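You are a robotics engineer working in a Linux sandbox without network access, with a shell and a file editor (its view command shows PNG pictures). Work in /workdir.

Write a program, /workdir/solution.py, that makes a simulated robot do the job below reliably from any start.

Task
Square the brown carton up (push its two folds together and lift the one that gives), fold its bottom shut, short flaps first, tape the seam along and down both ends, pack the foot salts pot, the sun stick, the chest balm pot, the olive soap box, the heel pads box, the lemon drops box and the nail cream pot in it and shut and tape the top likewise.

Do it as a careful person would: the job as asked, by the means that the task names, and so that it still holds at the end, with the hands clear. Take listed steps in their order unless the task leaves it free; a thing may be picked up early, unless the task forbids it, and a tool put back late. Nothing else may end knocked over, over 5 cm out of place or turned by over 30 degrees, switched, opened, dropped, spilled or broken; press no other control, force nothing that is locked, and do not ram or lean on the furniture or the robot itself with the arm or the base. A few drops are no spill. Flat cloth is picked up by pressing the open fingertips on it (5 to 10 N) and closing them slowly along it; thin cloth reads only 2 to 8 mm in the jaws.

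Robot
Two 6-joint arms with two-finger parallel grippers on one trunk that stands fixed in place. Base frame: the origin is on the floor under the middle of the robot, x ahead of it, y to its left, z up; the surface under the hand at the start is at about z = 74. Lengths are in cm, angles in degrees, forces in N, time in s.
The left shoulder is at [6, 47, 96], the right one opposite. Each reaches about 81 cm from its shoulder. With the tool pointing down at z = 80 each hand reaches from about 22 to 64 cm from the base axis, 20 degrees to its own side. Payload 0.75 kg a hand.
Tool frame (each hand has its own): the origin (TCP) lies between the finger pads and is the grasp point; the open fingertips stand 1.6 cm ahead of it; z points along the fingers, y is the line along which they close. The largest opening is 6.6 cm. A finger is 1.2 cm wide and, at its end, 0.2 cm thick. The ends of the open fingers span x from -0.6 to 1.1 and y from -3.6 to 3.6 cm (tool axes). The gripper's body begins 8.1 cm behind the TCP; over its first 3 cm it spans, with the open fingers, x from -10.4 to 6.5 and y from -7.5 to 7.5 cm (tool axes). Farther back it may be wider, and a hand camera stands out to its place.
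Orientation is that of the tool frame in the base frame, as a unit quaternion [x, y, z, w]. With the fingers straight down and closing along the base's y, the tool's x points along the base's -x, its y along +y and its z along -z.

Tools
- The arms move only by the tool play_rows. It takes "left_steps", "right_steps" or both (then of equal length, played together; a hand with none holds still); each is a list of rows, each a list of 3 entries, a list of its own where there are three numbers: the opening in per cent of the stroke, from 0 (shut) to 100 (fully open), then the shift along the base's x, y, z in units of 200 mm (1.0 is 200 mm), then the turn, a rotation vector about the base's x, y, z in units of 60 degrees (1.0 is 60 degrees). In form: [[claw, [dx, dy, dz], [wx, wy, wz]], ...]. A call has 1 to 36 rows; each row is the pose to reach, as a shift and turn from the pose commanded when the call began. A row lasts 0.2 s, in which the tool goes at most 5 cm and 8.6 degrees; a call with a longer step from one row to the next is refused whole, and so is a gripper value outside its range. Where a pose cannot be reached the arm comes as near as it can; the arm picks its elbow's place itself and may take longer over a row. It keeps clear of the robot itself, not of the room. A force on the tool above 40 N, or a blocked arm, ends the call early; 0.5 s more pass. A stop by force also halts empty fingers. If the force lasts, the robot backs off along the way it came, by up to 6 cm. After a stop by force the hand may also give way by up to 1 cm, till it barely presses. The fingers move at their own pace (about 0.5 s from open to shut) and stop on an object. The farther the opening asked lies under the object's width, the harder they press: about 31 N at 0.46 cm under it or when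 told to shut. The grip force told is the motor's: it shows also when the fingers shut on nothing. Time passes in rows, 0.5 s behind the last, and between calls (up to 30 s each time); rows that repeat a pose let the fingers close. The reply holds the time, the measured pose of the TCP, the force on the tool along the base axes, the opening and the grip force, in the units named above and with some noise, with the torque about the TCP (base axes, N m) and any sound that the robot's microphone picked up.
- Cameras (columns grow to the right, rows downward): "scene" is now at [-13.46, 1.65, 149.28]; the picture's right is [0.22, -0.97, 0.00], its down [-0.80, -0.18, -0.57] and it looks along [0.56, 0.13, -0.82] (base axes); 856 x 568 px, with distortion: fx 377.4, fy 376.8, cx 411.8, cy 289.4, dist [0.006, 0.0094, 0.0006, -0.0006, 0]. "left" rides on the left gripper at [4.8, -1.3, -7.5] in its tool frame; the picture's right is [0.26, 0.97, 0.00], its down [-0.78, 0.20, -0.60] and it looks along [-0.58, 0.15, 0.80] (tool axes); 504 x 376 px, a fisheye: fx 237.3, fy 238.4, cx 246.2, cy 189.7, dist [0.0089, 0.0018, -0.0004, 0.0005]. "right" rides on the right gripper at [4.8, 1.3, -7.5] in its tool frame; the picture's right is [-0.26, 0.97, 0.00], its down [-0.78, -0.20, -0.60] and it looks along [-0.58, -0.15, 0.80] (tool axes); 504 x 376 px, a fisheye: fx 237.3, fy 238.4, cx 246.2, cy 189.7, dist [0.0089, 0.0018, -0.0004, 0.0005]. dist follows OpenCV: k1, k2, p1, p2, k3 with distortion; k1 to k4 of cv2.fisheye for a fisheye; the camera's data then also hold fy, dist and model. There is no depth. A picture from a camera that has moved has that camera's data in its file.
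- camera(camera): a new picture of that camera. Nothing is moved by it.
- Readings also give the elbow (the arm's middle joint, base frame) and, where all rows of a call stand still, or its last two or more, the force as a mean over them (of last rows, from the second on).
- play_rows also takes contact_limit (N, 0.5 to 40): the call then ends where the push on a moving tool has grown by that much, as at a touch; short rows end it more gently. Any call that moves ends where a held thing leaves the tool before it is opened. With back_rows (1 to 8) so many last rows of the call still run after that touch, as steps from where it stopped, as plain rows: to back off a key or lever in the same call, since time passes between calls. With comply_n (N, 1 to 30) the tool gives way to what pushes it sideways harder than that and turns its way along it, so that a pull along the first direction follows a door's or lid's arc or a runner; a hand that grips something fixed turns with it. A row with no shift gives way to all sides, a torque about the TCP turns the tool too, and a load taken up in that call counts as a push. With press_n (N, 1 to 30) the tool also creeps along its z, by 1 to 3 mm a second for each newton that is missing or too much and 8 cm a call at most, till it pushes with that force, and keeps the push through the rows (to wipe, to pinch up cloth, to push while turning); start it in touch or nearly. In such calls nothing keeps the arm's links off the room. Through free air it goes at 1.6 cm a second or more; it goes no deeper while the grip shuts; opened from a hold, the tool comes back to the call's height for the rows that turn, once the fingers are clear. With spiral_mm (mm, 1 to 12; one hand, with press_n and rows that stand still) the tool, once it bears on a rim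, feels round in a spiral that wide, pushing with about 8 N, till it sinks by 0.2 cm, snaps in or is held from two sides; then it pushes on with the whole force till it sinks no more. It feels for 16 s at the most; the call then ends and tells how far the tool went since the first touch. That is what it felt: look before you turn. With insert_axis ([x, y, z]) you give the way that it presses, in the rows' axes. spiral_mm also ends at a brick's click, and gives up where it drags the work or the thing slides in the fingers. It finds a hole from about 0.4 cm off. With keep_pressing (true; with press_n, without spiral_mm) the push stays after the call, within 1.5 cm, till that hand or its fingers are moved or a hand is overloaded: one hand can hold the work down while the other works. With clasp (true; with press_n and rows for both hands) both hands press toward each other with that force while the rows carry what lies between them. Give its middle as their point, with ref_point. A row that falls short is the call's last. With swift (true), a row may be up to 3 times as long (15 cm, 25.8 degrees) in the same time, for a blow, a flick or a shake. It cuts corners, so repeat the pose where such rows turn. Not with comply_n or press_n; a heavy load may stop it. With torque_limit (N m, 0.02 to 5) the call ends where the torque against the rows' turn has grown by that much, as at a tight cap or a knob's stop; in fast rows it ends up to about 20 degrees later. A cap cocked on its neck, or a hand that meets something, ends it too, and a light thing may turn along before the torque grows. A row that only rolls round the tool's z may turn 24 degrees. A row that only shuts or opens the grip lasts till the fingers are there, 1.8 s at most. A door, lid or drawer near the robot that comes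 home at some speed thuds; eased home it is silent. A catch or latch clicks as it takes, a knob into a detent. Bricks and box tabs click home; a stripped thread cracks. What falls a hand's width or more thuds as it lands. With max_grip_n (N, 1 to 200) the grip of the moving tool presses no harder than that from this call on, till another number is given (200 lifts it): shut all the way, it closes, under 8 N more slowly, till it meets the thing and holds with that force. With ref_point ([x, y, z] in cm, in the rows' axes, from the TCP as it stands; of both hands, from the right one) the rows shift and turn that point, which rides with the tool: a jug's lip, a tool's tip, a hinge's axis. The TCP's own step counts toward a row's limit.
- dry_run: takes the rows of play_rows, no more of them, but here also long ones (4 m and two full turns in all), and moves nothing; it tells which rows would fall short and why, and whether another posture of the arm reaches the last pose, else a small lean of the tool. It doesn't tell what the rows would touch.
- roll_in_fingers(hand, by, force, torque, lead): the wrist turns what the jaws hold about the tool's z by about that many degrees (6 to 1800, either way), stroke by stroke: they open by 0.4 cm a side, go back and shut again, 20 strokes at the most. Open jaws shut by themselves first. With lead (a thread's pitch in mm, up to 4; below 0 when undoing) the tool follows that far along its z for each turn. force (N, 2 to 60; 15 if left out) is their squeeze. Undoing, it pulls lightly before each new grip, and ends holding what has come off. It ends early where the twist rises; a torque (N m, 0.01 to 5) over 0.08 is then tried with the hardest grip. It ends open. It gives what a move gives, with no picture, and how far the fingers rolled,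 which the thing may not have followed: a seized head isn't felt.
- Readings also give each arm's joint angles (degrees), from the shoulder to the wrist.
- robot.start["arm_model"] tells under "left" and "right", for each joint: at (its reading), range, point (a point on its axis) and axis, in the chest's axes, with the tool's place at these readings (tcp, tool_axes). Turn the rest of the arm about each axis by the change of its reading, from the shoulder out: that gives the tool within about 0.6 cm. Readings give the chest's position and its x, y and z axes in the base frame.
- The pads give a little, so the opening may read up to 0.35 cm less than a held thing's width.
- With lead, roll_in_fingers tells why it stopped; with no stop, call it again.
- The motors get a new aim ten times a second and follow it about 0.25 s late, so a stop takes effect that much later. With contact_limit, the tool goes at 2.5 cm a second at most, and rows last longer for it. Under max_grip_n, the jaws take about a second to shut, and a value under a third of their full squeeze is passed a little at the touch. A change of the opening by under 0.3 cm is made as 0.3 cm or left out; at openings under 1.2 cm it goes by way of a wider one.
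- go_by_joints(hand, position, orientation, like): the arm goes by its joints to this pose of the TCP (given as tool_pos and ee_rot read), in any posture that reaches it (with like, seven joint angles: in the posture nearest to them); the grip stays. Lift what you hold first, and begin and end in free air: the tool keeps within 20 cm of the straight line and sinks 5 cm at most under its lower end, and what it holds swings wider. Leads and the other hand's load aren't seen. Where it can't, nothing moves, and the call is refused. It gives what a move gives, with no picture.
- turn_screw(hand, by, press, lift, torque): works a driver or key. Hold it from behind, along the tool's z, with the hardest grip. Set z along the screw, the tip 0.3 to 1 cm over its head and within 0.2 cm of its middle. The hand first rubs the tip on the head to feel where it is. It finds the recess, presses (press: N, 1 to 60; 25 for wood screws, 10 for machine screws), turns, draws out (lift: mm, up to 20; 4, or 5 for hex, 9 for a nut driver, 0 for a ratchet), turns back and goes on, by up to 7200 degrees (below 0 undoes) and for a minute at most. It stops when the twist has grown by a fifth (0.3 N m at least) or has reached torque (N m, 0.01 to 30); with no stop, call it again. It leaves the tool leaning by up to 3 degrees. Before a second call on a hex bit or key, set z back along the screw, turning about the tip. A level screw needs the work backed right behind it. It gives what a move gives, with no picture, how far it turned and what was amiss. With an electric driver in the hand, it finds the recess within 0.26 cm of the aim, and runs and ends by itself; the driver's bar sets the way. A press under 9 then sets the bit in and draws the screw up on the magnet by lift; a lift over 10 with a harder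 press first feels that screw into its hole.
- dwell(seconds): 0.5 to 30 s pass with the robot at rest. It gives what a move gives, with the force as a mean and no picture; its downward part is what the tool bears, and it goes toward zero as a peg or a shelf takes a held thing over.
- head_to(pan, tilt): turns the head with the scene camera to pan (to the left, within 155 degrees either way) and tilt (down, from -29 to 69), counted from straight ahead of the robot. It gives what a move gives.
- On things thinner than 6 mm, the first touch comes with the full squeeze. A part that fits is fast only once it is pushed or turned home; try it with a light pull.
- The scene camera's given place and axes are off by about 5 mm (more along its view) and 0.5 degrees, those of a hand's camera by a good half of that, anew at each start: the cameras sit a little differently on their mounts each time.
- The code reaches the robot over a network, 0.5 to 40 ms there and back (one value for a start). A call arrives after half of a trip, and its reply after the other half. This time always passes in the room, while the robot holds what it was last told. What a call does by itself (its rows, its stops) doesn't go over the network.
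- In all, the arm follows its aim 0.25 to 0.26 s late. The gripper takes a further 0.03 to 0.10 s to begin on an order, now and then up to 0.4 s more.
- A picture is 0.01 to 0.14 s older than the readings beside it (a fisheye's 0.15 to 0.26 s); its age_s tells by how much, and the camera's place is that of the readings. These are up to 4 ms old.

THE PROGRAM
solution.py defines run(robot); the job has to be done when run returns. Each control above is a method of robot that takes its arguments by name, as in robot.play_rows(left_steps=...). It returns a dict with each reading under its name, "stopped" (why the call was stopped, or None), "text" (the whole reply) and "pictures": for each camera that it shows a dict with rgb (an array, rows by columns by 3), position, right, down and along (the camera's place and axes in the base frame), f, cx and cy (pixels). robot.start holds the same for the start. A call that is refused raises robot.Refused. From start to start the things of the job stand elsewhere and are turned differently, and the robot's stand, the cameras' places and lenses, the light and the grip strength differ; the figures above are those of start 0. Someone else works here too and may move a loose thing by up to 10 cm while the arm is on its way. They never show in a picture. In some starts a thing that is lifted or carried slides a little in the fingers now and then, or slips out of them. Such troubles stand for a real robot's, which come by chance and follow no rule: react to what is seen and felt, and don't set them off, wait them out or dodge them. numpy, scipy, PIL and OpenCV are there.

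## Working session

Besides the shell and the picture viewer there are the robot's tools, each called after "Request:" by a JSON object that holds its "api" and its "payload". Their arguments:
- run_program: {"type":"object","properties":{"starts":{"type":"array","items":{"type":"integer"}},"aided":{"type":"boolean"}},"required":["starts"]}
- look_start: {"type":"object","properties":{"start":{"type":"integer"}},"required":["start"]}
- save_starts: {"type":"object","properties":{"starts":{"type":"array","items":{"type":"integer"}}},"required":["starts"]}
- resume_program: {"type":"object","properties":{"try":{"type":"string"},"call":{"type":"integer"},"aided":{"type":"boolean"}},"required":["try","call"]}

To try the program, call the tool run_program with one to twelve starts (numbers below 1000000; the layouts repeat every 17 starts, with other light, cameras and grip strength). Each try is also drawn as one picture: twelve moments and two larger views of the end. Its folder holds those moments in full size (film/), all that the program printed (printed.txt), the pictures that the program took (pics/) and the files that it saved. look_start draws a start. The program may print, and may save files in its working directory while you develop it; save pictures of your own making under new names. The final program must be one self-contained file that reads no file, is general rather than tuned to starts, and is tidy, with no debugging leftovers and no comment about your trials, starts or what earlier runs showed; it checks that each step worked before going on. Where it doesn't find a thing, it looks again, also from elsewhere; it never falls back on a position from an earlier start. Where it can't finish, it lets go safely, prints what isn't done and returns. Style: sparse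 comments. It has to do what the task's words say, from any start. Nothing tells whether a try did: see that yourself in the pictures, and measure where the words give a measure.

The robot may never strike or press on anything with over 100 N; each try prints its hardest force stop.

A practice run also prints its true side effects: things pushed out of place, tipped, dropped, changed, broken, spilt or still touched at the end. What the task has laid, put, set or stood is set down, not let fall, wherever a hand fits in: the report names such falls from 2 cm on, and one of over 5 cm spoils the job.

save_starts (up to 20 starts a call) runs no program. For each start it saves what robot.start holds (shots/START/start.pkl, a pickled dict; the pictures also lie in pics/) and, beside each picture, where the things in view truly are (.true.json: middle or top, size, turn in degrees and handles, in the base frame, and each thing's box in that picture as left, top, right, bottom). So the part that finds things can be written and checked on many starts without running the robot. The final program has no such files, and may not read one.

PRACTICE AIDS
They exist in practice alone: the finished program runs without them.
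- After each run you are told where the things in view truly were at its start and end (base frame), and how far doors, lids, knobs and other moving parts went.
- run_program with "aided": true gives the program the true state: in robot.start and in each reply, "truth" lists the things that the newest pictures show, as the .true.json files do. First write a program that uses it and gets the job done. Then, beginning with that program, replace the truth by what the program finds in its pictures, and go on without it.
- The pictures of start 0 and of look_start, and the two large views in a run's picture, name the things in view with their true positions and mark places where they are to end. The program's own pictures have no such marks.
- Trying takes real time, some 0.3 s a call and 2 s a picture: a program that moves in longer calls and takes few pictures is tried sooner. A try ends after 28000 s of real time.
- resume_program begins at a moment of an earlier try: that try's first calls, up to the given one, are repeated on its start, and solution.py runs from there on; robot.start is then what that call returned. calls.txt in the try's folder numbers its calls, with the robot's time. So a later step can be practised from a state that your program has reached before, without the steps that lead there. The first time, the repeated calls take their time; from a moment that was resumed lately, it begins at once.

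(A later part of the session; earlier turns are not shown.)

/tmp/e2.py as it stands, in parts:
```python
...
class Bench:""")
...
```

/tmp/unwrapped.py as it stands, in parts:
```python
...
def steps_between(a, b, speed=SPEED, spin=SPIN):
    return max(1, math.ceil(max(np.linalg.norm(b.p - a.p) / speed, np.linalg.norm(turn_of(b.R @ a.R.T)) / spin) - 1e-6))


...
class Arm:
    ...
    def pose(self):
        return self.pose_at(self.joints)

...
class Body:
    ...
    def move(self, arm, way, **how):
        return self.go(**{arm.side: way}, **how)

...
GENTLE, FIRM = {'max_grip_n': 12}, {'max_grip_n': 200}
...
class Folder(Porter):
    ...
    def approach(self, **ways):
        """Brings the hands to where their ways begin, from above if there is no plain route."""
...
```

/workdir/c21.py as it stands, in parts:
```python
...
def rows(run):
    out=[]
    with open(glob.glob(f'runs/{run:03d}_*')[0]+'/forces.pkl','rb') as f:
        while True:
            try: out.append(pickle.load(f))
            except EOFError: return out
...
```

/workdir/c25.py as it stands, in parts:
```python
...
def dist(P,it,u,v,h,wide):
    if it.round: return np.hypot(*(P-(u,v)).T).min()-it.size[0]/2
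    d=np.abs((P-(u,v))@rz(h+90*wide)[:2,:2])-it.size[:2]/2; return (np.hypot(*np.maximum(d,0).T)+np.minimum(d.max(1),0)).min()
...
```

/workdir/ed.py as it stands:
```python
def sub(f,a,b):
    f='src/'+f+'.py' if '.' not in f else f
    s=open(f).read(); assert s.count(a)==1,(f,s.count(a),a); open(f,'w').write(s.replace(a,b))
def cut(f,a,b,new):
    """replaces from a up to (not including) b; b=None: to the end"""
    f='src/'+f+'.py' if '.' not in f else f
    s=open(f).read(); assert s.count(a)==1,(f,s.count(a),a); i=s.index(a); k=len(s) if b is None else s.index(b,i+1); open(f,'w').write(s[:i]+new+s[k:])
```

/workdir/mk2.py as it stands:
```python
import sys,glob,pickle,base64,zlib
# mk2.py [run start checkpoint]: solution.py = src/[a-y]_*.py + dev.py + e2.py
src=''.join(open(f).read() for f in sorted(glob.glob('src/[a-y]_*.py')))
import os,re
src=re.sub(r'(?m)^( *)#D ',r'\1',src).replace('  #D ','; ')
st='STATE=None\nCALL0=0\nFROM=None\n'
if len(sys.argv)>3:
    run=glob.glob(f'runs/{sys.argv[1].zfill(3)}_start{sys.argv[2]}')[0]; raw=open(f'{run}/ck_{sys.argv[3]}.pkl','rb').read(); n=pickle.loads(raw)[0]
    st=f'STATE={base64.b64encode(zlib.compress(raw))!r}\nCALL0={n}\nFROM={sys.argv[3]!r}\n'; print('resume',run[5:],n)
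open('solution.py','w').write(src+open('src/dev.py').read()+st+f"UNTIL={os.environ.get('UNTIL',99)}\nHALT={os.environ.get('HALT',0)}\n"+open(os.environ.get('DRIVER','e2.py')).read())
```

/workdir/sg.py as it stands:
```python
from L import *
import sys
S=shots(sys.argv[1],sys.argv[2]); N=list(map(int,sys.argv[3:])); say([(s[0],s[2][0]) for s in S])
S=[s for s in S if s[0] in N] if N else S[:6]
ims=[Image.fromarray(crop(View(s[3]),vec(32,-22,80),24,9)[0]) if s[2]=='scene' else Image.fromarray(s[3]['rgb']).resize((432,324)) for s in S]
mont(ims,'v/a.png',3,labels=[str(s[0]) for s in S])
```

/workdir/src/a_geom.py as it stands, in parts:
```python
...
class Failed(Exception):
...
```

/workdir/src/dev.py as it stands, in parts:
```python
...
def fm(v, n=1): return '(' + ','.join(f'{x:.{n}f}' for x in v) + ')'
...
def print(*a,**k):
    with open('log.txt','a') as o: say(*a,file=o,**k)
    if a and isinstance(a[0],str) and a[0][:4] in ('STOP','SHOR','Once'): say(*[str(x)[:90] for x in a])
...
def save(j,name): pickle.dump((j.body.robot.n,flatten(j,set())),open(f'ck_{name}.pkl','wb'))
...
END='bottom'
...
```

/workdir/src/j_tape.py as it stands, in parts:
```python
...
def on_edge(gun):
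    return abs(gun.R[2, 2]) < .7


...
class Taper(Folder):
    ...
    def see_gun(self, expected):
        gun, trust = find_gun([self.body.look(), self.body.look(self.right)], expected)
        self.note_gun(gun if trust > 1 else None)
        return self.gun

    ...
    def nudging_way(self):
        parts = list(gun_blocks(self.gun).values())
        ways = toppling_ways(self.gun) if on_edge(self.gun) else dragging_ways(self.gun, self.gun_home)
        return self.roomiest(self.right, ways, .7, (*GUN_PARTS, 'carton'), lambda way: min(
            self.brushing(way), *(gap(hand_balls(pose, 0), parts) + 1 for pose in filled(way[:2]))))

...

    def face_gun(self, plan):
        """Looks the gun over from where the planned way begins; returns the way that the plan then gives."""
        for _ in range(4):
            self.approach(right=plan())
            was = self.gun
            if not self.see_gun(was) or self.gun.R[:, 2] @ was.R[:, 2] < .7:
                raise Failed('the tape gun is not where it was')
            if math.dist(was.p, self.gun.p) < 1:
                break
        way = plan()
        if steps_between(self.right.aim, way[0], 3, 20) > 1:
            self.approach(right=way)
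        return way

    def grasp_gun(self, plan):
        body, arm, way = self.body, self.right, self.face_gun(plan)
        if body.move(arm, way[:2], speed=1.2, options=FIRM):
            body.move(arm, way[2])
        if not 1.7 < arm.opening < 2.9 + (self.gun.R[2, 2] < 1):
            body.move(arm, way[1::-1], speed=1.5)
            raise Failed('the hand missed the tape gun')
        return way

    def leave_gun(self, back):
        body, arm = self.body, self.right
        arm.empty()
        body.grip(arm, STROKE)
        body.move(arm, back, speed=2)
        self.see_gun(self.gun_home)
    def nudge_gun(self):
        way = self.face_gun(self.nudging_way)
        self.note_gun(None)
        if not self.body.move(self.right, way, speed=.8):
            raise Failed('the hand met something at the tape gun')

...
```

Request:
{"api": "resume_program", "payload": {"try": "146_start55", "call": 913, "aided": true}}

```text
start 55: the program ran to its end; ended at 1619 s after 83 calls; force stops 0; side effects: none; picture: runs/149_start55/film.png
truly, at the start (base frame, cm): foot salts pot middle [58.7, -1.2, 78.6], turned -24.0 degrees; brown carton inside top [38.0, 6.0, 82.7], turned -90.0 degrees; sun stick middle [62.8, -23.2, 77.9], turned 92.0 degrees; chest balm pot middle [60.6, 33.2, 76.8], turned -178.0 degrees; olive soap box middle [33.7, 31.1, 78.6], turned 66.0 degrees; heel pads box middle [56.9, -26.5, 78.4], turned 78.0 degrees; lemon drops box middle [42.3, -29.1, 77.9], turned 69.0 degrees; nail cream pot middle [37.9, 22.3, 77.4], turned -175.0 degrees; brown carton back bottom flap middle [33.6, -9.0, 76.0], turned to 0.0 degrees (shut 90.0, open 0.0); brown carton back wall middle [42.5, -9.0, 76.0], turned to 178.0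 degrees (shut 90.0, open 0.0); brown carton left bottom flap middle [34.0, 9.5, 75.7], turned to 0.0 degrees (shut 90.0, open 0.0); brown carton left wall middle [42.5, 9.5, 75.7], turned to 2.0 degrees (shut 90.0, open 0.0); packing board middle [42.5, -1.5, 74.4], turned -90.0 degrees; brown carton back top flap middle [51.4, -9.0, 76.0], turned to 0.0 degrees (shut 90.0, open 0.0); brown carton front bottom flap middle [33.6, 6.0, 75.1], turned to 0.0 degrees (shut 90.0, open 0.0); brown carton left top flap middle [51.0, 9.5, 75.7], turned to 0.0 degrees (shut 90.0, open 0.0)
truly, at the end (base frame, cm): brown carton middle [48.0, -6.0, 80.1], turned -46.0 degrees; red tape gun middle [43.7, -40.5, 77.8], turned -1.0 degrees; brown carton back top flap middle [40.1, -14.4, 85.2], turned to 90.1 degrees (shut 90.0, open 0.0); brown carton right top flap middle [47.7, -16.9, 84.8], turned to 89.8 degrees (shut 90.0, open 0.0); brown carton back wall middle [37.3, -17.1, 80.1], turned to 92.0 degrees (shut 90.0, open 0.0); brown carton right wall middle [50.5, -19.6, 80.1], turned to 88.0 degrees (shut 90.0, open 0.0); brown carton front top flap middle [45.3, -8.7, 85.2], turned to 90.1 degrees (shut 90.0, open 0.0); brown carton left top flap middle [37.6, -6.2, 84.8], turned to 89.8 degrees (shut 90.0, open 0.0)
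truly, parts that move: brown carton back bottom flap turns from 90 (shut) to 0 (open) degrees: 0 at the start, 0 to 0 on the way, 0 at the end; brown carton back wall turns from 90 (shut) to 0 (open) degrees: 178 at the start, 91.9 to 178 on the way, 92 at the end; brown carton left bottom flap turns from 90 (shut) to 0 (open) degrees: 0 at the start, 0 to 0 on the way, 0 at the end; brown carton left wall turns from 90 (shut) to 0 (open) degrees: 2 at the start, 2 to 88.1 on the way, 88 at the end; brown carton back top flap turns from 90 (shut) to 0 (open) degrees: 0 at the start, 0 to 90.2 on the way, 90.1 at the end; brown carton front bottom flap turns from 90 (shut) to 0 (open) degrees: 0 at the start, 0 to 0 on the way, 0 at the end; brown carton left top flap turns from 90 (shut) to 0 (open) degrees: 0 at the start, 0 to 89.9 on the way, 89.8 at the end; brown carton right top flap turns from 90 (shut) to 0 (open) degrees: 89.9 at the start, 89.8 to 89.9 on the way, 89.8 at the end
None 0.03730551998760332
```

```bash
cd /workdir && grep -v "^  " runs/149_start55/log.txt; ls runs | tr '\n' ' ' | tail -c 900; cat e2.py
```

```text
930 seen (42.1,-11.8,44.3,0.0,90.0,90.0,90.0,90.0) 88 | a=88 bt=90 ft=90 lt=90 rt=90 C[48.0, -6.0, 80.1] y-46.0 t90
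938 gun (22.2,-21.9,77.2) (-25,-24,-91) astray 3.95 true [21.8, -21.4, 76.7] [30.1, -25.2, 79.4] -25.0 90
943 gun (27.9,-24.9,78.7) (-25,-29,-95) astray 3.54 true [21.8, -21.4, 76.7] [30.1, -25.2, 79.4] -25.0 90
947 gun (23.1,-22.3,78.0) (-26,-23,-92) astray 3.76 true [21.8, -21.4, 76.7] [30.1, -25.2, 79.4] -25.0 90
951 gun (26.1,-23.7,79.3) (-26,-23,-89) astray 3.30 true [21.8, -21.4, 76.7] [30.1, -25.2, 79.4] -25.0 90
955 gun (23.3,-22.5,77.9) (-26,-21,-95) astray 3.68 true [21.8, -21.4, 76.7] [30.1, -25.2, 79.4] -25.0 90
962 gun (21.3,-23.7,77.8) (-69,0,0) astray 3.85 true [21.7, -23.3, 77.8] [26.7, -31.3, 77.8] -69.0 0
968 gun (21.2,-23.7,77.8) (-69,0,0) astray 3.86 true [21.7, -23.3, 77.8] [26.7, -31.3, 77.8] -69.0 0
973 gun (28.3,-26.3,77.8) (-69,0,0) astray 2.37 true [28.8, -25.8, 77.8] [33.8, -33.9, 77.8] -68.0 0
978 gun (28.3,-26.3,77.8) (-69,0,0) astray 2.38 true [28.8, -25.8, 77.8] [33.8, -33.9, 77.8] -68.0 0
way (29.5,-29.5,87.5) (32.8,-38.1,96.7) (37.2,-49.9,100.1) (37.2,-49.9,109.0) (45.2,-46.3,109.0) (53.3,-42.7,109.0) (53.3,-42.7,99.5) (0.0,0.0,-69.4)
988 gun (34.0,-42.2,77.8) (-2,0,0) astray 0.04 true [34.3, -42.1, 77.8] [43.7, -40.5, 77.8] -1.0 0
 113_start19 113_start20 113_start21 113_start9 114_start22 114_start23 114_start24 114_start25 114_start26 114_start27 115_start25 116_start25 117_start26 117_start28 117_start29 117_start30 118_start31 118_start32 118_start33 118_start34 118_start35 118_start36 119_start32 120_start32 121_start35 122_start35 123_start35 124_start35 125_start10 126_start10 127_start37 127_start38 127_start39 127_start40 127_start41 127_start42 127_start43 127_start44 127_start45 127_start46 127_start47 127_start48 128_start44 129_start44 130_start46 131_start10 132_start10 133_start10 134_start10 135_start10 136_start10 137_start10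 138_start10 139_start10 140_start10 141_start44 141_start46 141_start49 141_start50 141_start51 141_start52 141_start53 141_start54 141_start55 141_start56 141_start57 141_start58 142_start55 143_start55 144_start55 145_start55 146_start55 147_start55 148_start55 149_start55 _find=Bench.find
def find_halting(j,it):
    try: return _find(j,it)
    except Failed as e:
        if HALT: save(j,'halt'); raise RuntimeError(e)
        raise
Bench.find=find_halting
def run(robot):
    global END,JOB
    robot=Spy(robot); j=restore(STATE,robot) if STATE else Job(robot); JOB=j; S=j.stages(); j.stage=getattr(j,'stage',0)
    for k,v in vars(Job(robot)).items(): vars(j).setdefault(k,v)
    if STATE and not hasattr(j,'v2'): j.stage+=(j.stage>4)+(j.stage>7)
    upgrade(j); j.v2=1; j.gun_hold=j.gun_hold or gun_hold(DROOP)
    for it in j.items: vars(it).setdefault('lost_at',None)
    if getattr(j,'fresh',0):
        j.fresh=0
        for a in (j.left,j.right): a.read(robot.start); a.grip=a.opening; a.bias=np.zeros(6); a.restart()
        j.withdraw(); j.see_carton()
    try:
        while j.stage<min(len(S),UNTIL):
            END='top' if j.stage>5 else 'bottom'; print('==',S[j.stage][0]); t=j.do(S[j.stage][1])
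            if t: raise t
            j.stage+=1; save(j,f's{j.stage}')
    except Exception as e:
        import traceback; print(traceback.format_exc()); say('FAILED',j.stage,repr(e),[f.name for f in traceback.extract_tb(e.__traceback__)][1:])
    say('stage',j.stage,'call',robot.n,f'cpu {time.process_time():.0f}')
```

```bash
cd /workdir && grep -E "^  |gun" runs/149_start55/log.txt | grep -E "gun|,-(8|9)[0-9]\.[0-9]\)" | head -16; python sg.py 149 55 938 943 947 951 955 >/dev/null
```

```text
   [0.9] [0.66] (22.6,-22.0,78.8,334.7,-20.3,-91.4)
   [0.74 0.73] [0.71 0.12] (22.2,-21.9,77.2,335.5,-24.4,-90.7)
938 gun (22.2,-21.9,77.2) (-25,-24,-91) astray 3.95 true [21.8, -21.4, 76.7] [30.1, -25.2, 79.4] -25.0 90
   [0.74 0.  ] [0.86 0.49] (27.9,-24.9,78.7,335.2,-28.9,-95.4)
   [0.1 0. ] [0.91 0.57] (36.6,-27.9,91.2,327.2,48.4,-96.3)
943 gun (27.9,-24.9,78.7) (-25,-29,-95) astray 3.54 true [21.8, -21.4, 76.7] [30.1, -25.2, 79.4] -25.0 90
   [0.91 0.16] [0.65 0.17] (23.1,-22.3,78.0,334.3,-23.0,-91.6)
947 gun (23.1,-22.3,78.0) (-26,-23,-92) astray 3.76 true [21.8, -21.4, 76.7] [30.1, -25.2, 79.4] -25.0 90
   [0.86 0.  ] [0.63 0.42] (26.1,-23.7,79.3,333.8,-23.4,-89.5)
   [0.09 0.  ] [0.93 0.28] (37.8,-29.7,89.7,334.5,51.1,-90.8)
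951 gun (26.1,-23.7,79.3) (-26,-23,-89) astray 3.30 true [21.8, -21.4, 76.7] [30.1, -25.2, 79.4] -25.0 90
   [0.88 0.22] [0.66 0.13] (23.3,-22.5,77.9,334.4,-20.6,-95.1)
955 gun (23.3,-22.5,77.9) (-26,-21,-95) astray 3.68 true [21.8, -21.4, 76.7] [30.1, -25.2, 79.4] -25.0 90
   [1.63] [0.] (27.1,-33.2,78.9,307.5,-22.7,-83.3)
962 gun (21.3,-23.7,77.8) (-69,0,0) astray 3.85 true [21.7, -23.3, 77.8] [26.7, -31.3, 77.8] -69.0 0
   [1.56 0.7 ] [0. 0.] (25.6,-32.5,80.8,303.5,-18.5,-86.9)
```

View /workdir/v/a.png

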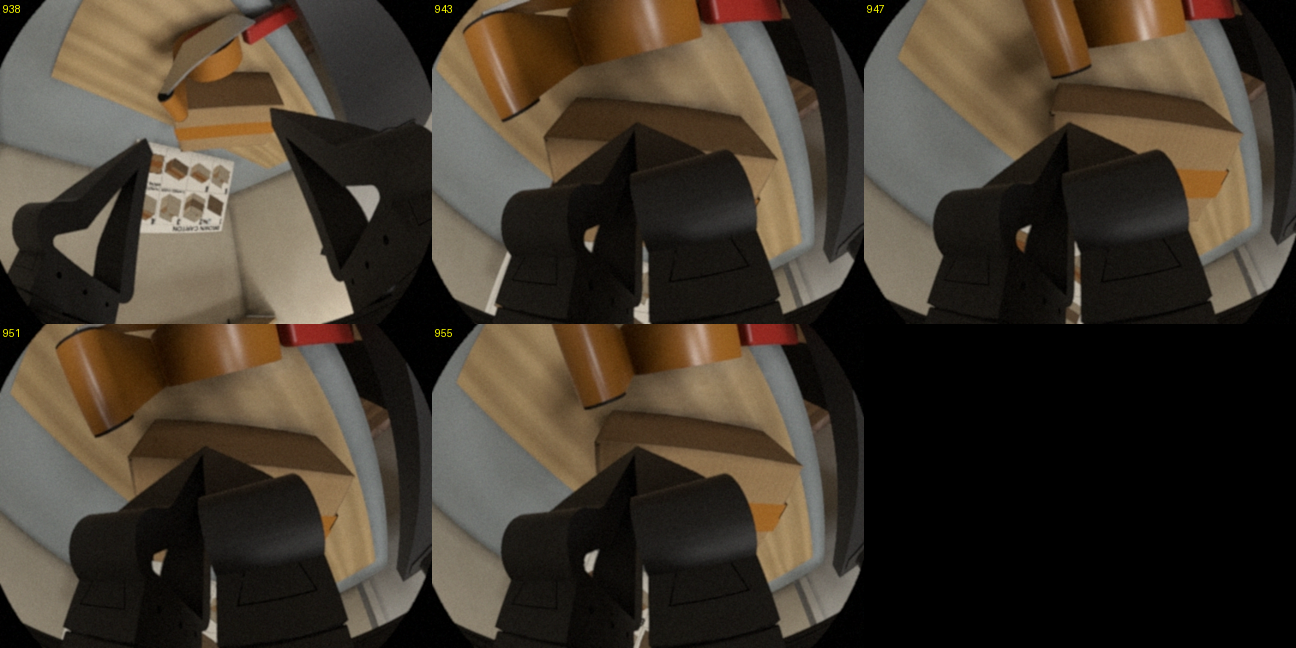

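```bash
cd /workdir && python - <<'E'
from ed import *
cut('j_tape','    def face_gun(','        if body.move(arm, way[:2], speed=1.2, options=FIRM):','''    def grasp_gun(self, plan):
        """Looks the gun over and shuts the hand on it; returns the way that the plan then gives."""
        body, arm = self.body, self.right
        for _ in range(4):
            self.approach(right=plan())
            was = self.gun
            if not self.see_gun(was):
                raise Failed('the tape gun is not where it was')
            if math.dist(was.p, self.gun.p) < 1:
                break
        way = plan()
        if steps_between(arm.aim, way[0], 3, 20) > 1:
            self.approach(right=way)
''')
sub('j_tape','''        way = self.face_gun(self.nudging_way)
''','''        way = self.nudging_way()
        self.approach(right=way)
''')
sub('j_tape','gun if trust > 1 else None','gun if trust > 1 and not on_edge(gun) else None')
E
ls runs/*/ck_s4.pkl runs/*/ck_s5.pkl runs/*/ck_s6.pkl runs/*/ck_s8.pkl runs/*/ck_s10.pkl 2>/dev/null | tail -30; cat e3.py
```

```text
runs/113_start21/ck_s6.pkl
runs/113_start21/ck_s8.pkl
runs/113_start9/ck_s4.pkl
runs/113_start9/ck_s5.pkl
runs/113_start9/ck_s6.pkl
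runs/113_start9/ck_s8.pkl
runs/115_start25/ck_s4.pkl
runs/115_start25/ck_s5.pkl
runs/116_start25/ck_s5.pkl
runs/116_start25/ck_s6.pkl
runs/117_start26/ck_s4.pkl
runs/117_start26/ck_s5.pkl
runs/117_start26/ck_s6.pkl
runs/117_start26/ck_s8.pkl
runs/117_start28/ck_s4.pkl
runs/117_start28/ck_s5.pkl
runs/117_start28/ck_s6.pkl
runs/117_start28/ck_s8.pkl
runs/117_start29/ck_s4.pkl
runs/117_start29/ck_s5.pkl
runs/117_start29/ck_s6.pkl
runs/117_start29/ck_s8.pkl
runs/117_start30/ck_s4.pkl
runs/117_start30/ck_s5.pkl
runs/117_start30/ck_s6.pkl
runs/117_start30/ck_s8.pkl
runs/126_start10/ck_s5.pkl
runs/126_start10/ck_s6.pkl
runs/143_start55/ck_s10.pkl
runs/144_start55/ck_s10.pkl
def run(robot):
    global END,JOB
    robot=Spy(robot); j=restore(STATE,robot); JOB=j
    for k,v in vars(Job(robot)).items(): vars(j).setdefault(k,v)
    upgrade(j); b=j.body; arm=j.right; j.gun_hold=gun_hold(DROOP)
    for it in j.items: vars(it).setdefault('lost_at',None)
    b.hop(arm,arm.joints); b.hop(j.left,j.left.joints); j.park(j.left); say(j.do(j.stow_gun)); j.reopened(); j.park(j.left)
    for k in DROPS:
        try:
            way=j.grasp_gun(j.gun_way); arm.load=GUN_WEIGHT/2,np.zeros(3)
            j.with_gun(way[3:6],speed=1.2,options={'max_grip_n':10},hold=1); j.with_gun(way[5],options=FIRM,hold=2)
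            n=int(k); j.with_gun(way[5:n+1]+([between(way[n],way[n+1],k-n)] if k>n else []),speed=1.5,spin=5)
            b.grip(arm,STROKE); arm.empty(); j.note_gun(None); j.withdraw(); j.see_carton(); save(j,f'e{k}'); j.seek_gun(); g=j.gun
            say('drop',k,robot.n,fm(g.p),fm(Rotation.from_matrix(g.R).as_euler('ZYX',True),0)); save(j,f'd{k}')
            t=j.do(j.stow_gun); say('  ->',t,robot.n,f'{j.gun_astray():.2f}')
            if t: break
            if j.carton.shut: j.reopened()
            j.make_ready_to_fold(); j.park(j.left)
        except Exception as e:
            import traceback; print(traceback.format_exc()); say('FAILED',k,repr(e),[f.name for f in traceback.extract_tb(e.__traceback__)][1:]); break
DROPS=[8,9,8.5,7.8]
```

```bash
cd /workdir && cat > e6_head.py <<'E'
_wg=Taper.with_gun; _play=Body.play; FREE=[False]; COUNT={}; RNG=[None]
def wg(j,way,**how):
    FREE[0]=j.right.load is not None and (how.get('speed',1)>=2 or (isinstance(way,list) and len(way)==6))
    try: return _wg(j,way,**how)
    finally: FREE[0]=False
Taper.with_gun=wg
def play(b,rows,options):
    if RNG[0] is None: RNG[0]=np.random.default_rng(int(abs(b.robot.start['pictures']['scene']['position'][1])*1000)+SEED)
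    if FREE[0] and 'right' in rows[0]:
        k=COUNT.setdefault(END,int(RNG[0].integers(1,ROWS))); COUNT[END]-=len(rows); print('free rows',len(rows),k)
        if 0<k<=len(rows):
            _play(b,rows[:k],options); print('DROP',b.robot.n,fm(b.right.pose.p))
            for g in (3.4,0): _play(b,[{'right':b.right.sent._replace(grip=g)}]*2,{})
            return _play(b,rows[k-1:],options)
    return _play(b,rows,options)
Body.play=play
_seek=Bench.seek_gun
def seek(j):
    _seek(j); save(j,f'g{j.body.robot.n}')
Bench.seek_gun=seek
ROWS=75; SEED=0
E
cat e6_head.py e2.py > e6.py; DRIVER=e6.py python mk2.py
```

```text
(no output)
```

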